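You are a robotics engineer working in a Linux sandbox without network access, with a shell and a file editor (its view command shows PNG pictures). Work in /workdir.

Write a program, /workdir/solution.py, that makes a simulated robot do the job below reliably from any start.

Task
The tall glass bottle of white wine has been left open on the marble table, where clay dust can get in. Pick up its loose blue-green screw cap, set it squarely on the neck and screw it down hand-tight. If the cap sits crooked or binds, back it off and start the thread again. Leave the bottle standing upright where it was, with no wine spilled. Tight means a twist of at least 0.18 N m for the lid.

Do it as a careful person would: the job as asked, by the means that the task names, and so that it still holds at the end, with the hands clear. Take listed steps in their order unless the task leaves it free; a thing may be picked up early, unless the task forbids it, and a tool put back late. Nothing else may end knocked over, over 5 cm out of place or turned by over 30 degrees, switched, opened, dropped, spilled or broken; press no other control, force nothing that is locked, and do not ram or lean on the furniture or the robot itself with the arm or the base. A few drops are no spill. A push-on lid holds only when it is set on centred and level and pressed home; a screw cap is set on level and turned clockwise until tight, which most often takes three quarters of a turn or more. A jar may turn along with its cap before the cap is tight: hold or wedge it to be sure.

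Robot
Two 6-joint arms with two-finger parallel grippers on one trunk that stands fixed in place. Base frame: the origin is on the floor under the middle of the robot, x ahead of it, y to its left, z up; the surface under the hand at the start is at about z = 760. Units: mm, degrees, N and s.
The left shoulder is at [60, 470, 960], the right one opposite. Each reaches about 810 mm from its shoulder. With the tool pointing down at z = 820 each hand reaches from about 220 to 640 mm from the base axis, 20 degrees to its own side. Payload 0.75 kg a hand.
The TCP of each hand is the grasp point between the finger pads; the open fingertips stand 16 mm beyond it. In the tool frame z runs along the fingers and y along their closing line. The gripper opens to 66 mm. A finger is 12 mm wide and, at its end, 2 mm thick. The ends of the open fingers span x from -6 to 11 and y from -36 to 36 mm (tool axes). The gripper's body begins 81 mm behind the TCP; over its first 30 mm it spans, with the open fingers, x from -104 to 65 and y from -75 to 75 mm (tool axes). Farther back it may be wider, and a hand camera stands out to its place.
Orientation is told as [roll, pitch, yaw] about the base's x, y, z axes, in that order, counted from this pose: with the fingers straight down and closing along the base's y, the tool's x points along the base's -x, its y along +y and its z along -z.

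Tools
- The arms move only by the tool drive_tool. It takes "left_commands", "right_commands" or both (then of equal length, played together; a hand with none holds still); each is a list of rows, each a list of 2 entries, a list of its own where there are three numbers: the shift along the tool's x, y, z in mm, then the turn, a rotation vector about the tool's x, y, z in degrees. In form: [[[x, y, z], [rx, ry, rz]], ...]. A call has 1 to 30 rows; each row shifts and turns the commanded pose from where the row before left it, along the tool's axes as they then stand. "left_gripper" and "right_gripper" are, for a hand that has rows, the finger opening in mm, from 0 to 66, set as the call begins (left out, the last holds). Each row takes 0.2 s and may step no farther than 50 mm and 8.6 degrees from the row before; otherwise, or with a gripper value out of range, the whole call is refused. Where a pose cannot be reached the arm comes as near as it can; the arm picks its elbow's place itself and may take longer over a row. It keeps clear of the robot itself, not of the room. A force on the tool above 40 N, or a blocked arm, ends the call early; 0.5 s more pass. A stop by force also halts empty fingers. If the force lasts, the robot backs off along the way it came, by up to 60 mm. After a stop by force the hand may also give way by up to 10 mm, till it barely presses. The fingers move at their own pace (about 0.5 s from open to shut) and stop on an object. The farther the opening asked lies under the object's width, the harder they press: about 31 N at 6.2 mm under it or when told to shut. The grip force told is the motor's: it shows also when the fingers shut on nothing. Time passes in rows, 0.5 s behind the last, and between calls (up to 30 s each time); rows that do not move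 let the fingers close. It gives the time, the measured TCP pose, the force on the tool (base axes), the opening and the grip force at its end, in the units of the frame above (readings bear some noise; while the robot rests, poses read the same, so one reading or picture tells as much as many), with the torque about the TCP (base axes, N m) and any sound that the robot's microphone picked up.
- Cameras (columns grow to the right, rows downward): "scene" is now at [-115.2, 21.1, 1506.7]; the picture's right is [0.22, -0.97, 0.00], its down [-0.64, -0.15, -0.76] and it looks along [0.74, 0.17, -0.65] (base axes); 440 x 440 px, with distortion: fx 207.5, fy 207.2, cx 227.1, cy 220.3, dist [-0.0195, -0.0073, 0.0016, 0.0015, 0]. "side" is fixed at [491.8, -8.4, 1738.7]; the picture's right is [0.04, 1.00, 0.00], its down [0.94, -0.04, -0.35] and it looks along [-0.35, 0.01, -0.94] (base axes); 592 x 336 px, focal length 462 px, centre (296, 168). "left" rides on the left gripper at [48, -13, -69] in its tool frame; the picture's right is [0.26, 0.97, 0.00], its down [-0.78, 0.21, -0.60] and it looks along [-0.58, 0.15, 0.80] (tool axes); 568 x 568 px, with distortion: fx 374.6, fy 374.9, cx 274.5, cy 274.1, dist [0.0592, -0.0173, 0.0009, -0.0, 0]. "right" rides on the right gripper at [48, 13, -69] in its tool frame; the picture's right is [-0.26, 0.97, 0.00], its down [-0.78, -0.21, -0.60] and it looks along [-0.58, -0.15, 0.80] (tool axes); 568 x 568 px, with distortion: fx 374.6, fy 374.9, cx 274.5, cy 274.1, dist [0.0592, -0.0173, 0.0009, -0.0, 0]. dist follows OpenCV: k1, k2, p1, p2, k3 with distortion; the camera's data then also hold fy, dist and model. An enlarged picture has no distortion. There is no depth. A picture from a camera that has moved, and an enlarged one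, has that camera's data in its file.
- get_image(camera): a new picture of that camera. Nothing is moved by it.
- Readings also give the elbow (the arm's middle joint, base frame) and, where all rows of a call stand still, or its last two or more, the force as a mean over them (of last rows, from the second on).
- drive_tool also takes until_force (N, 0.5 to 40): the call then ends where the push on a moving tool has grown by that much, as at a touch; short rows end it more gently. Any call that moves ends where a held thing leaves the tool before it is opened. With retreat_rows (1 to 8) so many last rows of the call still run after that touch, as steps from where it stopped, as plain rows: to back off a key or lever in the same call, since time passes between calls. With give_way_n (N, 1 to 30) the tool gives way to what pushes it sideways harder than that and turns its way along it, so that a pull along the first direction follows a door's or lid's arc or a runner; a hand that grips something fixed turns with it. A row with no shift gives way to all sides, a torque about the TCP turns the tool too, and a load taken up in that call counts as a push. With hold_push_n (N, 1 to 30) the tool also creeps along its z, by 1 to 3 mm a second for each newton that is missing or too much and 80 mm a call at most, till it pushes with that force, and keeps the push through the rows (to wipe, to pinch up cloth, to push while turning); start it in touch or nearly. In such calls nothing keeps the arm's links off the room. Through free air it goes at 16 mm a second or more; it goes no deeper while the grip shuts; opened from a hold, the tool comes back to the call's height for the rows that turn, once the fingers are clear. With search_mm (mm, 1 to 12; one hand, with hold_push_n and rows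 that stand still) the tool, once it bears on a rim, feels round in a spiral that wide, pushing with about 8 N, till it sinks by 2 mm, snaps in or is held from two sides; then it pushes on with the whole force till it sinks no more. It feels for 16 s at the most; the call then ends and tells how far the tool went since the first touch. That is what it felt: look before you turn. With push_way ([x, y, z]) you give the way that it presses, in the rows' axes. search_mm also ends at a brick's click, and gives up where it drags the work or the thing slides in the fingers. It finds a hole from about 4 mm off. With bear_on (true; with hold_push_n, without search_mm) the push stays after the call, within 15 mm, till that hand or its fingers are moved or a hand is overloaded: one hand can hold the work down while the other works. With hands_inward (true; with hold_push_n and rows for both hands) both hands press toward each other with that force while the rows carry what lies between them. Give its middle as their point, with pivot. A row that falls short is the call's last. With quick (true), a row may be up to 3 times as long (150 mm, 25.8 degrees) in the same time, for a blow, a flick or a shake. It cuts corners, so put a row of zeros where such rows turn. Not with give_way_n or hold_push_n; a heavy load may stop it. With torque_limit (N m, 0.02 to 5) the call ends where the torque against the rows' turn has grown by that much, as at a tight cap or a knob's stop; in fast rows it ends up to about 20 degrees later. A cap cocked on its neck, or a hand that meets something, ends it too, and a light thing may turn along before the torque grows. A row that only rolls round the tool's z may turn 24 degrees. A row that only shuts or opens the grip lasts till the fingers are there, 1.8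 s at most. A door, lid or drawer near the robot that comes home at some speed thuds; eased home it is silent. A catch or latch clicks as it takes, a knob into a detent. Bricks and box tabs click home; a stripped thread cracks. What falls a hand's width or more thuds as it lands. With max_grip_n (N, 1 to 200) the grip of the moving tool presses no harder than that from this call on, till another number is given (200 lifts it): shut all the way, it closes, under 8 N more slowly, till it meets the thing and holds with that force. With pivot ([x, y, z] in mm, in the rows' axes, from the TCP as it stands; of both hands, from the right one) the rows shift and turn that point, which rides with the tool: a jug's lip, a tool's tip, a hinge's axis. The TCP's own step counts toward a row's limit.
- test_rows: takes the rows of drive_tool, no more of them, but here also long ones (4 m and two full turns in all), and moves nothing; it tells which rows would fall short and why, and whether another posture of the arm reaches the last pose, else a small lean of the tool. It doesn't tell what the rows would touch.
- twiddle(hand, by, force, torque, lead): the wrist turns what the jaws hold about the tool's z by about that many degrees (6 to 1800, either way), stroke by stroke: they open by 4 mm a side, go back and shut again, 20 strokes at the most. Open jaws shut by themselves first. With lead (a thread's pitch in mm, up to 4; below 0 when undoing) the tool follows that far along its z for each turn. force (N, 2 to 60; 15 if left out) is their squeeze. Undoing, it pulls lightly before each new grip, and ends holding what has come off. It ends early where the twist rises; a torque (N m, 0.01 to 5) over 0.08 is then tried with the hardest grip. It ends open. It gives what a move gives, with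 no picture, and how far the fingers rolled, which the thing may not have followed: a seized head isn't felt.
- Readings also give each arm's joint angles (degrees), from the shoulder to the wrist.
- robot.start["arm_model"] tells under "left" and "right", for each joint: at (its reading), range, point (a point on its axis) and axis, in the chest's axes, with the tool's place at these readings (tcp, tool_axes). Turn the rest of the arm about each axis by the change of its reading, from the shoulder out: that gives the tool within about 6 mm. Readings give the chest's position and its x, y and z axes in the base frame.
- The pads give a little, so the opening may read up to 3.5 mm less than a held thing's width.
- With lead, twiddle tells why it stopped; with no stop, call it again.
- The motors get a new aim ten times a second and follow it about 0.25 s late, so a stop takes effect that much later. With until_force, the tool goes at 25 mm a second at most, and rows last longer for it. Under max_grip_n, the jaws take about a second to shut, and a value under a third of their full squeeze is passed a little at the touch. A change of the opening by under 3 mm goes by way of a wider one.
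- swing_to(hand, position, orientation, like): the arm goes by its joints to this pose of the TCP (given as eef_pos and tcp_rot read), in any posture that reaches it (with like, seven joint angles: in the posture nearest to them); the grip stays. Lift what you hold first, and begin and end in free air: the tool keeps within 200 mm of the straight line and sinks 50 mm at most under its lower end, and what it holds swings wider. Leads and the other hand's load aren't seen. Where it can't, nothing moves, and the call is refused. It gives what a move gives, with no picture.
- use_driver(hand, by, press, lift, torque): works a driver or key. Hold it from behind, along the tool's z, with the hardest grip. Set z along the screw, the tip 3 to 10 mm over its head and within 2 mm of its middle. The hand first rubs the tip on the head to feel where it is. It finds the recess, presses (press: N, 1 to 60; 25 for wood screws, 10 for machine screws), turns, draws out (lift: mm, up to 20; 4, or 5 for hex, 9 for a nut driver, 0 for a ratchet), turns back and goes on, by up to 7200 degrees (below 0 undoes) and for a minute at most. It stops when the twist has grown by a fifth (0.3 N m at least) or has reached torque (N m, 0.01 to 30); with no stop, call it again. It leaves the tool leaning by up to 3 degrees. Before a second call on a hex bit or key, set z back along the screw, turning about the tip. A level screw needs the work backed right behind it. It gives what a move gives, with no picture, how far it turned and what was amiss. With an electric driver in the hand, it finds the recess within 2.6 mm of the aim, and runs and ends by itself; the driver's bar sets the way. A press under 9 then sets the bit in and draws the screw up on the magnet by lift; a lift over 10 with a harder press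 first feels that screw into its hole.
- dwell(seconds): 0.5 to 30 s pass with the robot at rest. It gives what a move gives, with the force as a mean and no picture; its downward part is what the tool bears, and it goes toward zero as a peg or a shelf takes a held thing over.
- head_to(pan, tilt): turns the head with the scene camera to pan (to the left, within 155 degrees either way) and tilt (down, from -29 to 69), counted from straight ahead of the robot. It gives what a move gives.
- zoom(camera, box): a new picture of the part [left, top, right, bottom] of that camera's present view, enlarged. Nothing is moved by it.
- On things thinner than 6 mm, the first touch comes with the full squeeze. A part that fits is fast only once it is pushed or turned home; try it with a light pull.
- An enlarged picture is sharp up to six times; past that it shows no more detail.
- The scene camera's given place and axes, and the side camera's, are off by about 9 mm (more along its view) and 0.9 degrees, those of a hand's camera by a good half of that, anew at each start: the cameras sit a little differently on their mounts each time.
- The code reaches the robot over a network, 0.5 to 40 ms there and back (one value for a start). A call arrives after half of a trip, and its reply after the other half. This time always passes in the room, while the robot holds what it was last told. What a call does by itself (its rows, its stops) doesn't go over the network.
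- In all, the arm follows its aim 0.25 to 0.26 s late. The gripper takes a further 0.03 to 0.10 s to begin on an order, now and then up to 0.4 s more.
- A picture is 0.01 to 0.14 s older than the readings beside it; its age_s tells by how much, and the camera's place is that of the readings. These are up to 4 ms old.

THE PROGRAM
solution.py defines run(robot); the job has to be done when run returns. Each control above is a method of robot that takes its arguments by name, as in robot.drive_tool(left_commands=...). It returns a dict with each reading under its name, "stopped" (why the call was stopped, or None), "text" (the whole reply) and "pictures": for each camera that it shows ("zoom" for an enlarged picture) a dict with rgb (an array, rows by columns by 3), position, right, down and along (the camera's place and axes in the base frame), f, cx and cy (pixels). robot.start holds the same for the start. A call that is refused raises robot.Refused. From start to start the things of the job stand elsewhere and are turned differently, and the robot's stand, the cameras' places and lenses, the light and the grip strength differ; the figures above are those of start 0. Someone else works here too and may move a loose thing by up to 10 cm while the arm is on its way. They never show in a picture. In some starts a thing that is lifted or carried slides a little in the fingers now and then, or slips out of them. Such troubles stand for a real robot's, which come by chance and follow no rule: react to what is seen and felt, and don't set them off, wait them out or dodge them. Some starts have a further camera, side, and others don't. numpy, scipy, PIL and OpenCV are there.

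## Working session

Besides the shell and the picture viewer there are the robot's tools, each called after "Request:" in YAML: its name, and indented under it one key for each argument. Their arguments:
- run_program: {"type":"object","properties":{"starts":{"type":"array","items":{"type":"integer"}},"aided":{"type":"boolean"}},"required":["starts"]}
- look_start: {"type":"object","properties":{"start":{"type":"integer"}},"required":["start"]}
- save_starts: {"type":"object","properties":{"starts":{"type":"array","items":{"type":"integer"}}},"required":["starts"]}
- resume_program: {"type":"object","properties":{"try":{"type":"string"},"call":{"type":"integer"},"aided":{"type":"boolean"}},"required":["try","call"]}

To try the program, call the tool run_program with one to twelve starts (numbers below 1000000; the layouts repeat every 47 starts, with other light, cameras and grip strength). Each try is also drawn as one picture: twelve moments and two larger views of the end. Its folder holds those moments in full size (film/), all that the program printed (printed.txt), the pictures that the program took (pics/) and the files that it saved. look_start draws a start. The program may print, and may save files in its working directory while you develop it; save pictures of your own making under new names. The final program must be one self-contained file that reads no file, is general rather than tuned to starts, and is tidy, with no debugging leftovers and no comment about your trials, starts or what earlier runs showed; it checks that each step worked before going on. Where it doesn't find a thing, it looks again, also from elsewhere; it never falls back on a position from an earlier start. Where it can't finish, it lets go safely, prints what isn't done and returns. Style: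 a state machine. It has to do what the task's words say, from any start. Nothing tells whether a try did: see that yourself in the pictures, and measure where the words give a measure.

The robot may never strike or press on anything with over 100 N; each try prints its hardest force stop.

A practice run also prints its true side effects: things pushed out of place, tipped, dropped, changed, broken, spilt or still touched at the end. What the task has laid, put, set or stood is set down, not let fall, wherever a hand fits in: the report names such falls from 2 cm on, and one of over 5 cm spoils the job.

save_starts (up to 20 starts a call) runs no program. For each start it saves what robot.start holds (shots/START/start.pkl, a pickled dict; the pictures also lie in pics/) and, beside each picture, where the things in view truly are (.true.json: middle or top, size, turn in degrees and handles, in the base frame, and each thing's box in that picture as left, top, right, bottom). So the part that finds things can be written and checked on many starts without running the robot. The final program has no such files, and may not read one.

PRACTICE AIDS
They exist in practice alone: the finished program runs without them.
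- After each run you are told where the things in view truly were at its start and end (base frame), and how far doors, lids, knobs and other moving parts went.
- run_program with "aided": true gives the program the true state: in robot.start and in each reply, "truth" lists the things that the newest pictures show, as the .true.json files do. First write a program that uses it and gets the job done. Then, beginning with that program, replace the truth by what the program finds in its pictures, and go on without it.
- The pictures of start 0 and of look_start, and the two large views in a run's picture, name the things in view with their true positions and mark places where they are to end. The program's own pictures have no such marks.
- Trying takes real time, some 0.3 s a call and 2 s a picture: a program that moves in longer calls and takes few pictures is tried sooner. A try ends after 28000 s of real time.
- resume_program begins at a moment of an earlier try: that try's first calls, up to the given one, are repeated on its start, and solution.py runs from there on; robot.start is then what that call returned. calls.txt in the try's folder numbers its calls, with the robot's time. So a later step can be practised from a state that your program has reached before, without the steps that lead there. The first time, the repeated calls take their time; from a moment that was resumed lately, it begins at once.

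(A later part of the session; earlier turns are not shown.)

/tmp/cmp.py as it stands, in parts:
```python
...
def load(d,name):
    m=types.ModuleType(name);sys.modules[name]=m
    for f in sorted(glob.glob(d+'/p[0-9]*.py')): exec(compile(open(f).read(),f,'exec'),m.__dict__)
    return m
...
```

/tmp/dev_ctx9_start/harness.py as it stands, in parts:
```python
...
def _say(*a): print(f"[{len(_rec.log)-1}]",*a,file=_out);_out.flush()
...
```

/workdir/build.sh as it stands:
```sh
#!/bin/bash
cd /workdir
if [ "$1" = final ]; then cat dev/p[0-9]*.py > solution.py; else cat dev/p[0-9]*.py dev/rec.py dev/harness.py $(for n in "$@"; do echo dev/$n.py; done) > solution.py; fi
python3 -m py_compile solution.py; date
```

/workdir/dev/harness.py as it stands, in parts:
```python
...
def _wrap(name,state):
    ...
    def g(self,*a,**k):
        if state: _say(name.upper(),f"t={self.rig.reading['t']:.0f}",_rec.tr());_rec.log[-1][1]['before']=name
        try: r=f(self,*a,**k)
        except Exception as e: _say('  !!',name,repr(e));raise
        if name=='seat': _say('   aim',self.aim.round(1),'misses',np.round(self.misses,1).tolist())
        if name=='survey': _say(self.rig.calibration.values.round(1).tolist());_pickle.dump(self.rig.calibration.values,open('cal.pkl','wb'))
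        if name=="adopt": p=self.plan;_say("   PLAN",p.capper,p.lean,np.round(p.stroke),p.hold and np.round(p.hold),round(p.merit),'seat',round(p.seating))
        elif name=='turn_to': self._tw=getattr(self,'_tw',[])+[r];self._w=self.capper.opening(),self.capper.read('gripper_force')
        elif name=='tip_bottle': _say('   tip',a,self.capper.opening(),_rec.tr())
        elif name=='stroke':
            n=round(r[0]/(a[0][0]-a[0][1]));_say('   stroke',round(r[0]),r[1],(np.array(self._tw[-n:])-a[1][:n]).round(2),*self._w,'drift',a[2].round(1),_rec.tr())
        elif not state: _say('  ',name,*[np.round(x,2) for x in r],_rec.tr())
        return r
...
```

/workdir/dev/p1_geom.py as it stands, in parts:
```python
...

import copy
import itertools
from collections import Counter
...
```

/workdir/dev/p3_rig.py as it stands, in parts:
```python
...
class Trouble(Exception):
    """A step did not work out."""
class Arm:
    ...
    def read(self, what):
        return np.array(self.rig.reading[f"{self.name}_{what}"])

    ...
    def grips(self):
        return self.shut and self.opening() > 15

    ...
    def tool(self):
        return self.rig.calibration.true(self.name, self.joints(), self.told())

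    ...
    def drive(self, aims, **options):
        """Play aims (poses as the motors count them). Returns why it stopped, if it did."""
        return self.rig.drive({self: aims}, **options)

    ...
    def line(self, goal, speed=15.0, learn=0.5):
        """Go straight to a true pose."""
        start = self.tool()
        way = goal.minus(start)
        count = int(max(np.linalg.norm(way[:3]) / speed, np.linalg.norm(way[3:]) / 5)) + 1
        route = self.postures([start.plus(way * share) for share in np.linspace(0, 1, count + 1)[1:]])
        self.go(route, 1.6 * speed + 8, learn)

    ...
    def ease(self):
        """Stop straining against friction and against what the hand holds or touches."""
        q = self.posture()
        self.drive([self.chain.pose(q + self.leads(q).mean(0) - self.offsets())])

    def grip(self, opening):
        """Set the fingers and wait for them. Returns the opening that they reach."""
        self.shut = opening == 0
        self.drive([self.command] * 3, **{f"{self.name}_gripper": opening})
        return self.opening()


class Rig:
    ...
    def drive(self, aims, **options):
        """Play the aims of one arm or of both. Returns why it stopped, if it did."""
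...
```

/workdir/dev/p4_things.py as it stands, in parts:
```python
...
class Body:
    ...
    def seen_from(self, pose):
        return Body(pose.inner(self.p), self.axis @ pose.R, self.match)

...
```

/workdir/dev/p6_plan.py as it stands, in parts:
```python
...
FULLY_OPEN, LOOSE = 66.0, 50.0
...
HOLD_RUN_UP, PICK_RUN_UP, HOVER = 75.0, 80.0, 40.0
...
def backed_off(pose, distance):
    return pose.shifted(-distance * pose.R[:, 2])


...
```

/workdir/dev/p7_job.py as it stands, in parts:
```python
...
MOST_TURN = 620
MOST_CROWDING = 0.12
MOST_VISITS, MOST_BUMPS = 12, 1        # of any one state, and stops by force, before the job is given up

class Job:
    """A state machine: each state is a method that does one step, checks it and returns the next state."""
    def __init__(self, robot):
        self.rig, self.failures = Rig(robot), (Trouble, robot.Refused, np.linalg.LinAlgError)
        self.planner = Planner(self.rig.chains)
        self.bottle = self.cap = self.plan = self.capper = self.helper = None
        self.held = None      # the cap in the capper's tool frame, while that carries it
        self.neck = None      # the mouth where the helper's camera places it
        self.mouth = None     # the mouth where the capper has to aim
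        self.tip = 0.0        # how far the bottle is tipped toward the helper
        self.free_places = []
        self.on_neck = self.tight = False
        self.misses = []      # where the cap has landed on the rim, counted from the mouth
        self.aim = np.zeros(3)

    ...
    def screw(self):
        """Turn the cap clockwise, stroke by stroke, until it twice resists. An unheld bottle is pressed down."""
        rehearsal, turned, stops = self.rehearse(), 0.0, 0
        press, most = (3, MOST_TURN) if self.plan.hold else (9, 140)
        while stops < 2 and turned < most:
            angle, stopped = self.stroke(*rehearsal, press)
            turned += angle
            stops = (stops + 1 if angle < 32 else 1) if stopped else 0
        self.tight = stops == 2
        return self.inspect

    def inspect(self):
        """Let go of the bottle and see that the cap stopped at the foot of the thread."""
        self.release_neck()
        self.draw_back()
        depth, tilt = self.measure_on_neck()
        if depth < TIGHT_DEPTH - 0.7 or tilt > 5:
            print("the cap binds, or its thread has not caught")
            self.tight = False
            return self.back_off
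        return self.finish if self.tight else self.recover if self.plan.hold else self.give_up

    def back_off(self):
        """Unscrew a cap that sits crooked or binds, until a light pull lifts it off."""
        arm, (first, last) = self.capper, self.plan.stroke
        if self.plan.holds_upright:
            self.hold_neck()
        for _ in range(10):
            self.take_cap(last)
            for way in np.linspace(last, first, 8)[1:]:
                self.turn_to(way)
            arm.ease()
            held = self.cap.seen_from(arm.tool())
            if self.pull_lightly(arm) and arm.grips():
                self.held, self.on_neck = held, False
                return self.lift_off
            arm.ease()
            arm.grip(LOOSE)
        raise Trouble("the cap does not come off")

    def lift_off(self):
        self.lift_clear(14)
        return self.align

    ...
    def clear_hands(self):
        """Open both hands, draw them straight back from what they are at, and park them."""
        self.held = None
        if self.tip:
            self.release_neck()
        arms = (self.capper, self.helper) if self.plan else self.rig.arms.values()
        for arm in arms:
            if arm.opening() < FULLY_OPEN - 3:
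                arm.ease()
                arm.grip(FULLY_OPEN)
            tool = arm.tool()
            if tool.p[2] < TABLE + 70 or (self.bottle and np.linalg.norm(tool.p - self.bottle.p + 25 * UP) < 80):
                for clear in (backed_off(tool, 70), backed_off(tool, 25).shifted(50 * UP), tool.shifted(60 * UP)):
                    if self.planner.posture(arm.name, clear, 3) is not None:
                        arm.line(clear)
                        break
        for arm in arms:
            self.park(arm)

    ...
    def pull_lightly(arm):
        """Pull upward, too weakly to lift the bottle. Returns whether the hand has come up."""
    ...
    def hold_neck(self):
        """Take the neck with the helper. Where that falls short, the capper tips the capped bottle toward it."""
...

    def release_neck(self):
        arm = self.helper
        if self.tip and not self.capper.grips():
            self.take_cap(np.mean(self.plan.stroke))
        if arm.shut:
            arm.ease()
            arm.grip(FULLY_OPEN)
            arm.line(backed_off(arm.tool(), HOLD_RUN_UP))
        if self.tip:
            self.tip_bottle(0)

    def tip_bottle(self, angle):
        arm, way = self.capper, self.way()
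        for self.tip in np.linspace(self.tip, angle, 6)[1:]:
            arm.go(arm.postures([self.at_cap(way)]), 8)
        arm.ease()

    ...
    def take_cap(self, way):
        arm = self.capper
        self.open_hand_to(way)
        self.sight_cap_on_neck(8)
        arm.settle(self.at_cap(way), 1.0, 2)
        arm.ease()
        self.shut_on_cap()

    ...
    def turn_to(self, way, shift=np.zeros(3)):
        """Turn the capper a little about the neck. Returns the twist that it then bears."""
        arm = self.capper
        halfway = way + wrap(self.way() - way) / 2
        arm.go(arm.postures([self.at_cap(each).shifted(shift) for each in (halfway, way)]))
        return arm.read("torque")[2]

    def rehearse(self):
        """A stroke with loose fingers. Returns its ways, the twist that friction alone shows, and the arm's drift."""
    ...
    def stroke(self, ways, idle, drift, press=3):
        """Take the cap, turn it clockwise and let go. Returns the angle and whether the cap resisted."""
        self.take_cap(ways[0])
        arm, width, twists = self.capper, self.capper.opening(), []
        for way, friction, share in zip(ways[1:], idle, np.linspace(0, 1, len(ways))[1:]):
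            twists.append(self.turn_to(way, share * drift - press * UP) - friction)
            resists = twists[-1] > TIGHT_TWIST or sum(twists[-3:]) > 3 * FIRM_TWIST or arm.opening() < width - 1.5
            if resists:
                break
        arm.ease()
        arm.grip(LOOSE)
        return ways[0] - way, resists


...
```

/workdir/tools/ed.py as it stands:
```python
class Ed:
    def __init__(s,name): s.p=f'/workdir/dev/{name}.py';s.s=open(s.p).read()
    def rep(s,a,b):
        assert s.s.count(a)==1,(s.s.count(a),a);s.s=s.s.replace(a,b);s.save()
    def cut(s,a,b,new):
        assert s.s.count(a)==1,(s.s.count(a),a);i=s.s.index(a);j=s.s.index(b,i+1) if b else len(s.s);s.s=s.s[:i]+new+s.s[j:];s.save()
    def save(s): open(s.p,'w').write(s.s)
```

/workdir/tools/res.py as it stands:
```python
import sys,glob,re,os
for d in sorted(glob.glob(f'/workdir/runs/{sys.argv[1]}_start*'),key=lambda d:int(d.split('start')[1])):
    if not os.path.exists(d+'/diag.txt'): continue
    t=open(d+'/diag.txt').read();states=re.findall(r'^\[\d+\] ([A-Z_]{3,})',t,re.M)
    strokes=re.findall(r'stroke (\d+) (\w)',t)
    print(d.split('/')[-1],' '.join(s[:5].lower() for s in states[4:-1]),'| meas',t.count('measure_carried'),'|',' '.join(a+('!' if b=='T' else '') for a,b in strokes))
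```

Request:
run_program:
  starts: [152,143,146,147]
  aided: true

```text
start 152: the program ran to its end; ended at 306 s after 311 calls; force stops 1, the hardest at 40 N; side effects: none; picture: runs/039_start152/film.png
truly, at the start (base frame, mm): white wine bottle middle [479.0, 17.0, 908.0], turned -75.0 degrees; lid middle [370.0, -70.0, 772.0], turned 180.0 degrees; glaze jar lid middle [580.0, 70.0, 844.0], turned -90.0 degrees; stirring stick middle [579.0, -80.0, 853.0], turned -177.0 degrees
truly, at the end (base frame, mm): white wine bottle middle [476.0, 17.0, 908.0], turned -70.0 degrees; lid middle [476.0, 17.0, 1048.0], turned -67.0 degrees; small spray bottle trigger middle [543.0, 548.0, 940.0], turned to -0.0 degrees (shut 0.0, open 20.0); small spray bottle middle [549.0, 519.0, 872.0], turned -80.0 degrees; banding wheel top middle [610.0, -290.0, 817.0], turned to 0.0 degrees (shut 0.0, open 360.0); round paintbrush middle [666.0, 332.0, 847.0], turned -148.0 degrees; filbert paintbrush middle [682.0, 345.0, 858.0], turned -141.0 degrees; small round sponge middle [560.0, 360.0, 774.0]; stirring stick middle [579.0, -80.0, 853.0], turned -177.0 degrees; liner paintbrush middle [699.0, 338.0, 850.0], turned -132.0 degrees; bisque tile middle [550.0, 220.0, 764.0], turned -176.0 degrees; flat paintbrush middle [691.0, 339.0, 830.0], turned -144.0 degrees; flat paintbrush middle [705.0, 325.0, 845.0], turned -169.0 degrees; mop paintbrush middle [700.0, 278.0, 829.0], turned -162.0 degrees; glaze jar lid middle [580.0, 70.0, 844.0], turned -90.0 degrees; banding wheel middle [610.0, -290.0, 781.0], turned 180.0 degrees
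truly, parts that move: banding wheel top turns from 0 (shut) to 360 (open) degrees: 0 at the start, 0 to 0 on the way, 0 at the end; small spray bottle trigger turns from 0 (shut) to 20 (open) degrees: -0 at the start, -0 to -0 on the way, -0 at the end
back_off: the right arm was stopped: stopped in row 1 (right hand): the force on the tool passed its limit at 40 N (the readings are from after the stop); the commanded pose is now the measured one
done: the cap is screwed down tight and the bottle stands upright

start 143: the program ran to its end; ended at 354 s after 373 calls; force stops 1, the hardest at 40 N; side effects: none; picture: runs/039_start143/film.png
truly, at the start (base frame, mm): white wine bottle middle [408.0, 55.0, 908.0], turned 3.0 degrees; lid middle [370.0, -20.0, 772.0], turned 180.0 degrees; glaze jar lid middle [580.0, 120.0, 844.0], turned -90.0 degrees; stirring stick middle [579.0, -30.0, 853.0], turned -177.0 degrees; glaze brush middle [571.0, -20.0, 854.0], turned -174.0 degrees
truly, at the end (base frame, mm): white wine bottle middle [406.0, 54.0, 908.0], turned 1.0 degrees; lid middle [406.0, 54.0, 1048.0], turned -92.0 degrees; small spray bottle trigger middle [543.0, 598.0, 940.0], turned to -0.0 degrees (shut 0.0, open 20.0); glaze jar lid middle [580.0, 120.0, 844.0], turned -90.0 degrees; round paintbrush middle [666.0, 382.0, 847.0], turned -148.0 degrees; banding wheel top middle [610.0, -240.0, 817.0], turned to 0.0 degrees (shut 0.0, open 360.0); filbert paintbrush middle [682.0, 395.0, 858.0], turned -141.0 degrees; bisque tile middle [550.0, 270.0, 764.0], turned -176.0 degrees; small round sponge middle [560.0, 410.0, 774.0]; small spray bottle middle [549.0, 569.0, 872.0], turned -80.0 degrees; liner paintbrush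 middle [699.0, 388.0, 850.0], turned -132.0 degrees; mop paintbrush middle [700.0, 328.0, 829.0], turned -162.0 degrees; flat paintbrush middle [691.0, 389.0, 830.0], turned -144.0 degrees; flat paintbrush middle [705.0, 375.0, 845.0], turned -169.0 degrees; detail paintbrush middle [715.0, 341.0, 849.0], turned -125.0 degrees; glaze jar middle [580.0, 120.0, 804.0], turned -90.0 degrees
truly, parts that move: small spray bottle trigger turns from 0 (shut) to 20 (open) degrees: -0 at the start, -0 to -0 on the way, -0 at the end; banding wheel top turns from 0 (shut) to 360 (open) degrees: 0 at the start, 0 to 0 on the way, 0 at the end
the cap did not go down on the neck
back_off: the right arm was stopped: stopped in row 2 (right hand): the force on the tool passed its limit at 40 N (the readings are from after the stop); the commanded pose is now the measured one
done: the cap is screwed down tight and the bottle stands upright

start 146: the program ran to its end; ended at 261 s after 286 calls; force stops 0; side effects: none; picture: runs/039_start146/film.png
truly, at the start (base frame, mm): white wine bottle middle [242.0, 344.0, 908.0], turned 106.0 degrees; glaze jar lid middle [361.0, 460.0, 844.0], turned -45.0 degrees; stirring stick middle [466.0, 353.0, 853.0], turned -132.0 degrees; glaze brush middle [454.0, 354.0, 854.0], turned -129.0 degrees; glaze jar middle [361.0, 460.0, 804.0], turned -45.0 degrees; round paintbrush middle [389.0, 623.0, 827.0], turned -140.0 degrees; round-end wooden modelling tool middle [399.0, 627.0, 832.0], turned -114.0 degrees; wedge-end wooden modelling tool middle [406.0, 638.0, 837.0], turned -138.0 degrees; slant-end wooden modelling tool middle [383.0, 673.0, 847.0], turned -105.0 degrees; pointed wooden modelling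 tool middle [358.0, 661.0, 842.0], turned -108.0 degrees; pointed wooden modelling tool middle [369.0, 664.0, 833.0], turned -128.0 degrees; mop paintbrush middle [298.0, 692.0, 829.0], turned -117.0 degrees; round paintbrush middle [236.0, 705.0, 847.0], turned -103.0 degrees; detail paintbrush middle [299.0, 711.0, 849.0], turned -80.0 degrees; brush beaker middle [474.0, 375.0, 808.0], turned -135.0 degrees; flat paintbrush middle [300.0, 702.0, 834.0], turned -118.0 degrees
truly, at the end (base frame, mm): white wine bottle middle [245.0, 341.0, 908.0], turned 98.0 degrees; lid middle [245.0, 341.0, 1048.0], turned -137.0 degrees; glaze jar lid middle [361.0, 460.0, 844.0], turned -45.0 degrees; stirring stick middle [466.0, 353.0, 853.0], turned -132.0 degrees; glaze brush middle [454.0, 354.0, 854.0], turned -129.0 degrees; glaze jar middle [361.0, 460.0, 804.0], turned -45.0 degrees; brush beaker middle [474.0, 375.0, 808.0], turned -135.0 degrees; bisque tile middle [233.0, 544.0, 764.0], turned -131.0 degrees; round paintbrush middle [389.0, 623.0, 827.0], turned -140.0 degrees; round-end wooden modelling tool middle [399.0, 627.0, 832.0], turned -114.0 degrees; wedge-end wooden modelling tool middle [406.0, 638.0, 837.0], turned -138.0 degrees; pointed wooden modelling tool middle [358.0, 661.0, 842.0], turned -108.0 degrees; pointed wooden modelling tool middle [369.0, 664.0, 833.0], turned -128.0 degrees; mop paintbrush middle [298.0, 692.0, 829.0], turned -117.0 degrees; slant-end wooden modelling tool middle [383.0, 673.0, 847.0], turned -105.0 degrees; round paintbrush middle [236.0, 705.0, 847.0], turned -103.0 degrees
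truly, parts that move: banding wheel top turns from 0 (shut) to 360 (open) degrees: 0 at the start, 0 to 0 on the way, 0 at the end
inspect: the left arm was stopped: stopped in row 1 (left hand): the held thing left the tool; the commanded pose is now the measured one
recover: the cap on the neck is not where it was
recover: the cap on the neck is not where it was
recover: the cap on the neck is not where it was
recover: the cap on the neck is not where it was
recover: the cap on the neck is not where it was
recover: the cap on the neck is not where it was
recover: the cap on the neck is not where it was
recover: the cap on the neck is not where it was
recover: the cap on the neck is not where it was
recover: the cap on the neck is not where it was
recover: the cap on the neck is not where it was
recover: the cap on the neck is not where it was
the cap on the neck is not where it was
not done: the last look at the bottle failed

start 147: the program ran to its end; ended at 471 s after 448 calls; force stops 0; side effects: none; picture: runs/039_start147/film.png
truly, at the start (base frame, mm): white wine bottle middle [388.0, 191.0, 908.0], turned -158.0 degrees; unfired clay tile middle [450.0, -535.0, 765.0], turned 174.0 degrees; calliper leg middle [329.0, -647.0, 766.0], turned to 0.0 degrees (shut 0.0, open 60.0); calliper wing nut middle [255.0, -670.0, 774.0], turned to 0.0 degrees (shut 0.0, open 180.0); glaze jar lid middle [580.0, 120.0, 844.0], turned -90.0 degrees
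truly, at the end (base frame, mm): white wine bottle middle [384.0, 192.0, 908.0], turned -158.0 degrees; lid middle [384.0, 192.0, 1048.0], turned -135.0 degrees; small spray bottle trigger middle [543.0, 599.0, 940.0], turned to -0.0 degrees (shut 0.0, open 20.0); banding wheel top middle [610.0, -240.0, 817.0], turned to 0.0 degrees (shut 0.0, open 360.0); round paintbrush middle [666.0, 382.0, 847.0], turned -148.0 degrees; glaze jar lid middle [580.0, 120.0, 844.0], turned -90.0 degrees; filbert paintbrush middle [681.0, 396.0, 858.0], turned -141.0 degrees; bisque tile middle [550.0, 270.0, 764.0], turned -176.0 degrees; small spray bottle middle [548.0, 569.0, 872.0], turned -80.0 degrees; small round sponge middle [560.0, 410.0, 774.0]; liner paintbrush middle [699.0, 389.0, 850.0], turned -132.0 degrees; mop paintbrush middle [700.0, 329.0, 829.0], turned -162.0 degrees; flat paintbrush middle [691.0, 389.0, 830.0], turned -144.0 degrees; flat paintbrush middle [705.0, 375.0, 845.0], turned -169.0 degrees; detail paintbrush middle [714.0, 341.0, 849.0], turned -125.0 degrees; banding wheel middle [610.0, -240.0, 781.0], turned 180.0 degrees
truly, parts that move: calliper leg turns from 0 (shut) to 60 (open) degrees: 0 at the start, 0 to 0 on the way, 0 at the end; calliper wing nut turns from 0 (shut) to 180 (open) degrees: 0 at the start, 0 to 0 on the way, 0 at the end; banding wheel top turns from 0 (shut) to 360 (open) degrees: 0 at the start, 0 to 0 on the way, 0 at the end; small spray bottle trigger turns from 0 (shut) to 20 (open) degrees: -0 at the start, -0 to -0 on the way, -0 at the end
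done: the cap is screwed down tight and the bottle stands upright
```

```bash
cd /workdir && python3 tools/res.py 039; grep -h "pull\|INJECT\|!!" runs/039_*/diag.txt | cut -c1-190
```

```text
039_start143 carry watch align seat lift_ align seat hold screw inspe back_ recov find come_ watch hold screw inspe finis | meas 7 | 50 50 50 50 50 29! 7! 43! 7!
039_start146 carry watch align seat hold run_d hold screw inspe recov recov recov recov recov recov recov recov recov recov recov recov give_ | meas 4 | 50 50 50 50 50 21! 29!
039_start147 carry watch align seat hold screw inspe back_ lift_ align seat hold screw inspe finis | meas 5 | 50 50 50 50 50 21! 7! 50 50 50 50 50 7! 7!
039_start152 carry watch align seat hold screw inspe back_ recov find come_ watch hold screw inspe finis | meas 4 | 50 50 50 50 50 14! 7! 29! 7!
[262]    INJECT binds
[286]   !! back_off Trouble('the right arm was stopped: stopped in row 2 (right hand): the force on the tool passed its limit at 40 N (the readings are from after the stop); the commanded po
[259]   !! tip_bottle Trouble('the left arm was stopped: stopped in row 1 (left hand): the held thing left the tool; the commanded pose is now the measured one')
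[259]   !! inspect Trouble('the left arm was stopped: stopped in row 1 (left hand): the held thing left the tool; the commanded pose is now the measured one')
[262]   !! recover Trouble('the cap on the neck is not where it was')
[264]   !! recover Trouble('the cap on the neck is not where it was')
[266]   !! recover Trouble('the cap on the neck is not where it was')
[268]   !! recover Trouble('the cap on the neck is not where it was')
[270]   !! recover Trouble('the cap on the neck is not where it was')
[272]   !! recover Trouble('the cap on the neck is not where it was')
[274]   !! recover Trouble('the cap on the neck is not where it was')
[276]   !! recover Trouble('the cap on the neck is not where it was')
[278]   !! recover Trouble('the cap on the neck is not where it was')
[280]   !! recover Trouble('the cap on the neck is not where it was')
[282]   !! recover Trouble('the cap on the neck is not where it was')
[284]   !! recover Trouble('the cap on the neck is not where it was')
[199]    INJECT binds
[223]    pull False 0.4 [  0.5   0.4 -13.2] B([387 191 908.0] yaw -159 tilt 0 ) C([386 191 1048.0] yaw -76 tilt 0 )
[240]    pull False 1.0 [ -4.5   5.5 -16.6] B([385 192 909.0] yaw -159 tilt 0 ) C([385 192 1049.0] yaw -26 tilt 0 )
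[260]    pull False 0.1 [ -4.    3.8 -15. ] B([385 192 908.0] yaw -159 tilt 0 ) C([385 192 1049.0] yaw 25 tilt 0 )
[276]    pull False 0.2 [ -1.3   3.6 -13.5] B([385 192 908.0] yaw -159 tilt 0 ) C([386 191 1050.0] yaw 75 tilt 1 )
[294]    pull False 0.5 [ -2.8   3.7 -15.2] B([384 192 908.0] yaw -159 tilt 0 ) C([385 192 1051.0] yaw 126 tilt 0 )
[311]    pull True 11.6 [ 2.6 -4.4 -3.8] B([385 192 908.0] yaw -159 tilt 0 ) C([386 192 1063.0] yaw 177 tilt 1 )
[214]    INJECT binds
[236]   !! back_off Trouble('the right arm was stopped: stopped in row 1 (right hand): the force on the tool passed its limit at 40 N (the readings are from after the stop); the commanded po
```

```bash
cd /workdir && grep -n "" runs/039_start146/diag.txt | sed -n '/ HOLD/,$p' | grep -v "recover\|RECOVER" | cut -c1-220 | tail -42; python3 - <<'E'
import pickle,numpy as np
np.set_printoptions(precision=1,suppress=True,linewidth=200)
def show(run,k0,k1):
    L=pickle.load(open(f'/workdir/runs/{run}/log.pkl','rb'));print(run)
    for k in range(k0,k1+1):
        n,a,r=L[k]
        if n!='drive_tool': print(k,n);continue
        hand='left' if 'left_commands' in a else 'right';T={t['name']:t for t in r.get('truth',[])};b=T.get('white wine bottle',{});c=T.get('lid',{})
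        print(k,hand[0],len(a[hand+'_commands']),a.get(hand+'_gripper',''),np.array(r[hand+'_eef_pos']),'F',np.array(r[hand+'_contact_force']),'T',r[hand+'_torque'][2],'w',r[hand+'_gripper_width'],r[hand+'_gripper_force'],c.get('centre'),c.get('yaw'),b.get('centre'),b.get('tilt'),(r['stopped'] or '')[:50])
show('039_start146',247,261);show('039_start152',231,236);show('039_start143',281,286)
E
```

```text
67:[155]      l CAP 0.62 [ 237.7  346.6 1037. ] d [ 0.2 -0.3 -0.6] tilt 1.2
68:[166]    stroke 50 False [ 0.01 -0.01 -0.05  0.06  0.07 -0.03 -0.03] 31.7 19.9 drift [-0.2  0.1  0.1] B([242 342 908.0] yaw 103 tilt 0 ) C([242 342 1049.0] yaw -15 tilt 0 )
69:[167]      r CAP_ON_NECK 0.66 [ 234.1  342.1 1037. ] d [ 0.3 -0.1 -8.1] tilt 0.4
70:[167]    measure_on_neck 18.8 0.36 B([242 342 908.0] yaw 103 tilt 0 ) C([242 342 1049.0] yaw -15 tilt 0 )
71:[169]      l CAP 0.62 [ 237.8  346.2 1036.3] d [ 0.1 -0.3 -0.6] tilt 1.1
72:[180]    stroke 50 False [ 0.02 -0.04  0.07  0.02  0.04  0.02 -0.01] 31.6 20.4 drift [-0.2  0.1  0.1] B([242 342 908.0] yaw 102 tilt 0 ) C([242 342 1048.0] yaw -66 tilt 0 )
73:[181]      r CAP_ON_NECK 0.68 [ 234.1  341.9 1036.7] d [ 0.  -0.2 -8.8] tilt 0.3
74:[181]    measure_on_neck 19.2 0.29 B([242 342 908.0] yaw 102 tilt 0 ) C([242 342 1048.0] yaw -66 tilt 0 )
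75:[183] HOLD t=155 B([242 342 908.0] yaw 102 tilt 0 ) C([242 342 1048.0] yaw -66 tilt 0 )
76:[184]      r CAP_ON_NECK 0.63 [ 234.   341.4 1036.4] d [-0.1 -0.5 -9.3] tilt 0.3
77:[184]    measure_on_neck 19.4 0.33 B([242 342 908.0] yaw 102 tilt 0 ) C([242 342 1048.0] yaw -66 tilt 0 )
78:[186]      r CAP_ON_NECK 0.67 [ 234.   341.7 1036.4] d [ 0.   0.3 -2.1] tilt 0.5
79:[190]      l CAP 0.65 [ 237.8  346.1 1036.1] d [-0.  -0.2 -0.3] tilt 0.7
80:[199]    tip (13,) 31.8 B([234 309 911.0] yaw 103 tilt 13 ) C([227 278 1047.0] yaw -65 tilt 13 )
81:[203] SCREW t=173 B([234 309 911.0] yaw 103 tilt 13 ) C([227 278 1047.0] yaw -65 tilt 13 )
82:[206]      l CAP 0.59 [ 224.1  284.6 1035.2] d [ 0.2  0.7 -1.9] tilt 12.2
83:[214]      l CAP 0.63 [ 224.2  284.8 1035.5] d [0.1 0.1 0.3] tilt 11.7
84:[216]      l CAP 0.56 [ 224.4  284.6 1035.1] d [ 0.3 -0.  -0.1] tilt 12.0
85:[227]    stroke 50 False [ 0.02 -0.02  0.   -0.04 -0.04  0.05  0.02] 31.5 19.9 drift [0.1 0.1 0.3] B([234 309 911.0] yaw 103 tilt 13 ) C([227 278 1047.0] yaw -118 tilt 13 )
86:[229]      l CAP 0.50 [ 223.9  284.3 1034.2] d [-0.5 -0.3 -1. ] tilt 12.2
87:[236]    stroke 21 True [0.23 0.22 0.29] 31.9 20.3 drift [0.1 0.1 0.3] B([235 308 911.0] yaw 98 tilt 13 ) C([226 277 1046.0] yaw -138 tilt 13 )
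88:[238]      l CAP 0.45 [ 223.9  282.6 1033.5] d [ 0.1 -1.6 -0.7] tilt 11.3
89:[248]    stroke 29 True [0.22 0.15 0.26 0.28] 31.7 19.9 drift [0.1 0.1 0.3] B([234 308 911.0] yaw 98 tilt 13 ) C([225 277 1046.0] yaw -138 tilt 13 )
90:[248] INSPECT t=219 B([234 308 911.0] yaw 98 tilt 13 ) C([225 277 1046.0] yaw -138 tilt 13 )
91:[250]      l CAP 0.59 [ 222.7  283.1 1034.1] d [-1.2  0.4  0.6] tilt 11.8
92:[259]   !! tip_bottle Trouble('the left arm was stopped: stopped in row 1 (left hand): the held thing left the tool; the commanded pose is now the measured one')
93:[259]   !! inspect Trouble('the left arm was stopped: stopped in row 1 (left hand): the held thing left the tool; the commanded pose is now the measured one')
95:[262]      l CAP 0.28 [ 240.8  328.3 1031.8] d [ 9.7  8.  -3.4] tilt 7.5
98:[264]      l CAP 0.24 [ 240.7  325.2 1031.4] d [ 9.6  4.9 -3.9] tilt 9.0
101:[266]      l CAP 0.20 [ 238.5  327.4 1033.1] d [ 7.4  7.  -2.2] tilt 9.8
104:[268]      l CAP 0.24 [ 239.5  328.6 1033.3] d [ 8.4  8.3 -1.9] tilt 9.6
107:[270]      l CAP 0.20 [ 236.2  330.1 1034.3] d [ 5.1  9.8 -0.9] tilt 11.1
110:[272]      l CAP 0.30 [ 241.1  328.6 1032. ] d [10.1  8.3 -3.2] tilt 7.1
113:[274]      l CAP 0.23 [ 239.5  327.1 1032.7] d [ 8.5  6.7 -2.5] tilt 8.8
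116:[276]      l CAP 0.30 [ 240.7  330.  1032.1] d [ 9.7  9.7 -3.1] tilt 7.3
119:[278]      l CAP 0.21 [ 236.6  330.3 1034.2] d [ 5.5 10.  -1.1] tilt 10.8
122:[280]      l CAP 0.21 [ 238.9  326.5 1033. ] d [ 7.9  6.2 -2.3] tilt 10.3
125:[282]      l CAP 0.22 [ 236.4  330.9 1033.8] d [ 5.4 10.6 -1.5] tilt 10.0
128:[284]      l CAP 0.22 [ 240.   323.9 1032.6] d [ 9.   3.6 -2.6] tilt 10.9
130:[284] GIVE_UP t=259 B([245 341 908.0] yaw 98 tilt 0 ) C([245 341 1048.0] yaw -137 tilt 0 )
131:[286]      l CAP 0.29 [ 241.2  328.8 1032.1] d [10.2  8.5 -3.2] tilt 7.3
132:[286] END B([245 341 908.0] yaw 98 tilt 0 ) C([245 341 1048.0] yaw -137 tilt 0 )
039_start146
247 l 1  [ 225.3  272.3 1049.4] F [ 2.2  0.8 -1.4] T -0.1 w 31.7 19.9 [225.0, 277.0, 1046.0] -139.0 [234.0, 308.0, 911.0] 13 
248 l 3 50.0 [ 225.6  272.6 1049.3] F [ 1.5  1.1 -3.6] T 0.03 w 49.6 0.0 [225.0, 277.0, 1046.0] -138.0 [234.0, 308.0, 911.0] 13 
249 l 8  [ 225.7  274.3 1051.8] F [ 9.6 -3.   5.5] T -0.24 w 49.6 0.2 [225.0, 277.0, 1046.0] -138.0 [234.0, 308.0, 911.0] 13 
250 zoom
251 l 1  [ 223.9  274.5 1052.5] F [ 7.4 -6.9  4.1] T 0.22 w 49.6 0.0 [225.0, 277.0, 1046.0] -138.0 [234.0, 308.0, 911.0] 13 
252 l 1  [ 223.8  274.5 1052.4] F [-2.   0.1 -4.3] T 0.07 w 49.6 0.1 [225.0, 277.0, 1046.0] -138.0 [234.0, 308.0, 911.0] 13 
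253 l 3 0 [ 224.1  274.7 1052.6] F [-1.7 -0.6 -0.2] T 0.25 w 32.2 19.7 [224.0, 277.0, 1046.0] -138.0 [234.0, 308.0, 911.0] 13 
254 r 1  [ 238.   284.5 1001. ] F [1.6 2.9 0.3] T 0.05 w 27.9 19.8 [224.0, 277.0, 1046.0] -139.0 [234.0, 308.0, 911.0] 13 
255 r 3 66.0 [ 238.   284.6 1001.1] F [-2.9 -6.6 -1.5] T -0.03 w 65.9 0.1 [224.0, 277.0, 1046.0] -139.0 [234.0, 308.0, 911.0] 13 
256 r 6  [223.9 212.4 977.9] F [ 5.5 21.5 -8.7] T -0.03 w 65.9 0.1 [224.0, 277.0, 1046.0] -139.0 [234.0, 308.0, 911.0] 13 
257 l 2  [ 226.9  287.1 1053.8] F [ 9.5 -6.7  6. ] T 0.16 w 32.2 19.8 [227.0, 289.0, 1048.0] -138.0 [235.0, 314.0, 911.0] 11 
258 l 2  [ 230.6  300.8 1053.5] F [-0.2 -3.3  6.2] T 0.28 w 0.0 15.8 [252.0, 344.0, 1048.0] -137.0 [248.0, 342.0, 909.0] 2 
259 l 2  [ 230.1  300.6 1053.7] F [-1.4  2.3  0.5] T -0.24 w 0.0 15.9 [251.0, 344.0, 1048.0] -137.0 [248.0, 342.0, 909.0] 1 stopped in row 1 (left hand): the held thing left 
260 l 3 50.0 [ 229.8  300.3 1053. ] F [-1.5  0.  -1.7] T -0.06 w 50.5 0.0 [245.0, 341.0, 1048.0] -137.0 [245.0, 341.0, 908.0] 0 
261 l 8  [ 234.5  314.1 1052.4] F [-1.4 -2.9  3.1] T 0.24 w 50.5 0.2 [245.0, 341.0, 1048.0] -137.0 [245.0, 341.0, 908.0] 0 
039_start152
231 r 2  [ 471.2   25.8 1052.9] F [-19.2 -19.7  -1.7] T -0.21 w 31.9 33.3 [478.0, 19.0, 1048.0] -54.0 [478.0, 18.0, 908.0] 0 
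232 r 2  [ 471.3   25.1 1051.1] F [-20.1 -19.7  -2.1] T -0.15 w 31.9 33.4 [478.0, 19.0, 1048.0] -47.0 [478.0, 18.0, 908.0] 0 
233 r 2  [ 471.4   24.4 1049.4] F [-23.  -19.9  -2.5] T -0.19 w 31.9 32.9 [478.0, 18.0, 1048.0] -40.0 [478.0, 18.0, 908.0] 0 
234 r 2  [ 471.7   24.3 1048. ] F [-22.9 -19.1  -2.2] T -0.27 w 31.9 33.5 [478.0, 19.0, 1048.0] -33.0 [478.0, 18.0, 908.0] 0 
235 r 1  [ 471.6   24.2 1048. ] F [-9.8 -7.7 -2.2] T -0.15 w 31.9 33.3 [478.0, 18.0, 1048.0] -32.0 [478.0, 18.0, 908.0] 0 
236 r 1  [ 471.    23.3 1048.2] F [6.7 6.  4.6] T 0.03 w 31.9 33.1 [477.0, 17.0, 1048.0] -32.0 [477.0, 17.0, 908.0] 0 stopped in row 1 (right hand): the force on the to
039_start143
281 r 2  [ 406.6   55.9 1044.4] F [-16.1 -18.4  -1. ] T -0.2 w 31.2 30.4 [408.0, 54.0, 1048.0] -55.0 [408.0, 54.0, 908.0] 0 
282 r 2  [ 406.8   56.  1043.8] F [-11.2 -10.4   0.3] T -0.1 w 31.2 29.9 [408.0, 54.0, 1048.0] -48.0 [408.0, 54.0, 908.0] 0 
283 r 1  [ 406.6   55.8 1043.8] F [-13.5 -14.9  -5.5] T -0.16 w 31.2 29.4 [408.0, 54.0, 1048.0] -48.0 [408.0, 54.0, 908.0] 0 
284 r 1  [ 406.    54.9 1044. ] F [-19.1 -20.2 -11. ] T -0.13 w 31.2 29.8 [407.0, 53.0, 1048.0] -48.0 [408.0, 54.0, 908.0] 0 
285 r 1  [ 405.9   54.4 1044.2] F [-6.5 -7.9 -7.9] T 0.12 w 31.2 29.8 [407.0, 53.0, 1048.0] -48.0 [407.0, 53.0, 908.0] 0 
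286 r 2  [ 406.    54.8 1045.5] F [6.9 8.1 4.2] T 0.1 w 31.2 30.5 [407.0, 53.0, 1049.0] -48.0 [407.0, 54.0, 909.0] 0 stopped in row 2 (right hand): the force on the to
```

View /workdir/runs/039_start146/film.png

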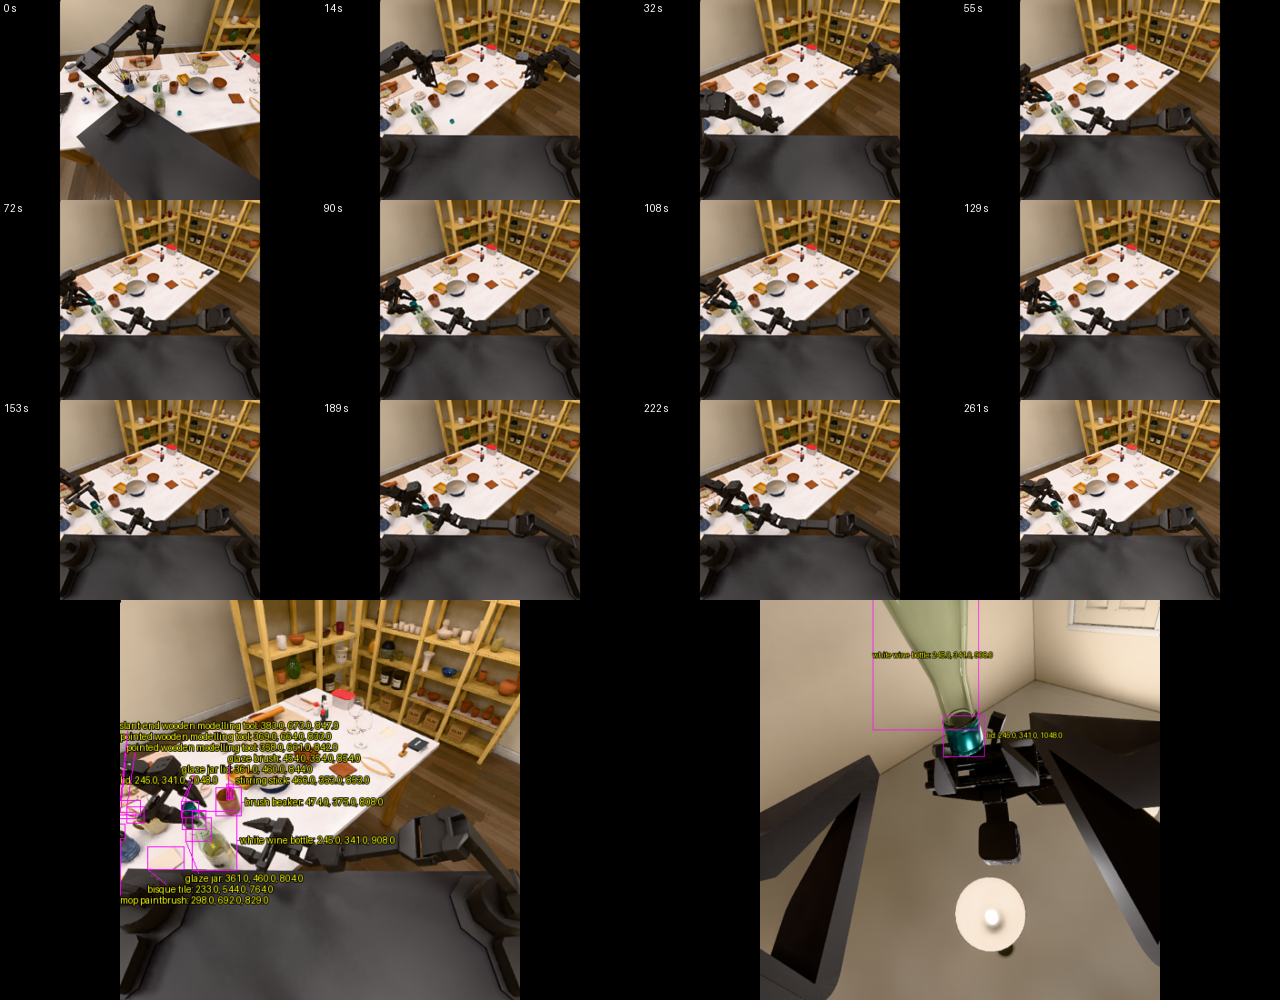

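```bash
cd /workdir && python3 - <<'E'
exec(open('tools/ed.py').read())
j=Ed('p7_job')
j.cut('    def back_off(self):','    def lift_off(self):','''    def back_off(self):
        """Unscrew a cap that sits crooked or binds as far as it was turned on, and until a light pull lifts it off."""
        arm, (first, last) = self.capper, self.plan.stroke
        if self.plan.holds_upright:
            self.hold_neck()
        while self.turned > -360:
            self.take_cap(last)
            for way in np.linspace(last, first, 8)[1:]:
                self.turn_to(way)
            self.turned -= first - last
            arm.ease()
            held = self.cap.seen_from(arm.tool())
            if self.turned < 0 and self.pull_lightly(arm) and arm.grips():
                self.held, self.on_neck, self.turned = held, False, 0.0
                return self.lift_off
            arm.ease()
            arm.grip(LOOSE)
        self.turned = 0.0
        raise Trouble("the cap does not come off")

''')
j.rep('''        self.tip = 0.0        # how far the bottle is tipped toward the helper
''','''        self.tip = 0.0        # how far the bottle is tipped toward the helper
        self.turned = 0.0     # how far the cap has been turned on since it was set on the neck
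''')
j.rep('''        arm.grip(LOOSE)
        return ways[0] - way, resists''','''        arm.grip(LOOSE)
        self.turned += ways[0] - way
        return resists''')
j.rep('''Returns the angle and whether the cap resisted."""''','''Returns whether the cap resisted."""''')
j.cut('''        rehearsal, turned, stops = self.rehearse(), 0.0, 0''','    def inspect(','''        rehearsal, begun, stops = self.rehearse(), self.turned, 0
        press, most = (3, MOST_TURN) if self.plan.hold else (9, 140)
        while stops < 2 and self.turned - begun < most:
            before = self.turned
            if self.stroke(*rehearsal, press):
                stops = stops + 1 if self.turned - before < 32 else 1
            else:
                stops = 0
        self.tight = stops == 2
        return self.inspect

''')
j.cut('    def release_neck(self):','    def tip_bottle(','''    def release_neck(self):
        """Let go of the neck. A tipped bottle is first handed to the capper, which stands it upright."""
        arm = self.helper
        if self.tip and arm.grips() and not self.capper.grips():
            self.take_cap(np.mean(self.plan.stroke))
        if arm.shut:
            arm.ease()
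            arm.grip(FULLY_OPEN)
            arm.line(backed_off(arm.tool(), HOLD_RUN_UP))
        if self.tip and self.capper.grips():
            self.tip_bottle(0)
        self.tip = 0.0

''')
j.rep('''        if self.tip:
            self.release_neck()
        arms =''','''        if self.tip:
            with contextlib.suppress(Trouble):
                self.release_neck()
            self.tip = 0.0    # the bottle is never tipped so far that it would not right itself
        arms =''')
j.rep('MOST_VISITS, MOST_BUMPS = 12, 1 ','MOST_VISITS, MOST_BUMPS = 12, 2 ')
g=Ed('p1_geom');g.rep('import copy\n','import contextlib\nimport copy\n')
h=Ed('harness')
h.rep("""            n=round(r[0]/(a[0][0]-a[0][1]));_say('   stroke',round(r[0]),r[1],""","""            ang=self.turned-t0;n=round(ang/(a[0][0]-a[0][1]));_say('   stroke',round(ang),r,""")
h.rep("        try: r=f(self,*a,**k)\n","        t0=self.turned\n        try: r=f(self,*a,**k)\n")
E
cat > dev/tipslip.py <<'E'

_ts={'n':0};_tb=Job.tip_bottle
def tip_bottle(self,angle):
    mode=int(abs(_rec.start['left_eef_pos'][0])*10)%2
    if not _ts['n'] and bool(angle)==bool(mode):
        _ts['n']=1;_tb(self,9);_say('   INJECT slip while tipping to',angle);arm=self.capper
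        arm.drive([arm.command]*5,**{f'{arm.name}_gripper':50});arm.drive([arm.command]*5,**{f'{arm.name}_gripper':0})
    return _tb(self,angle)
Job.tip_bottle=tip_bottle
E
./build.sh binds tipslip
```

```text
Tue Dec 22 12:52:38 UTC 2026
```

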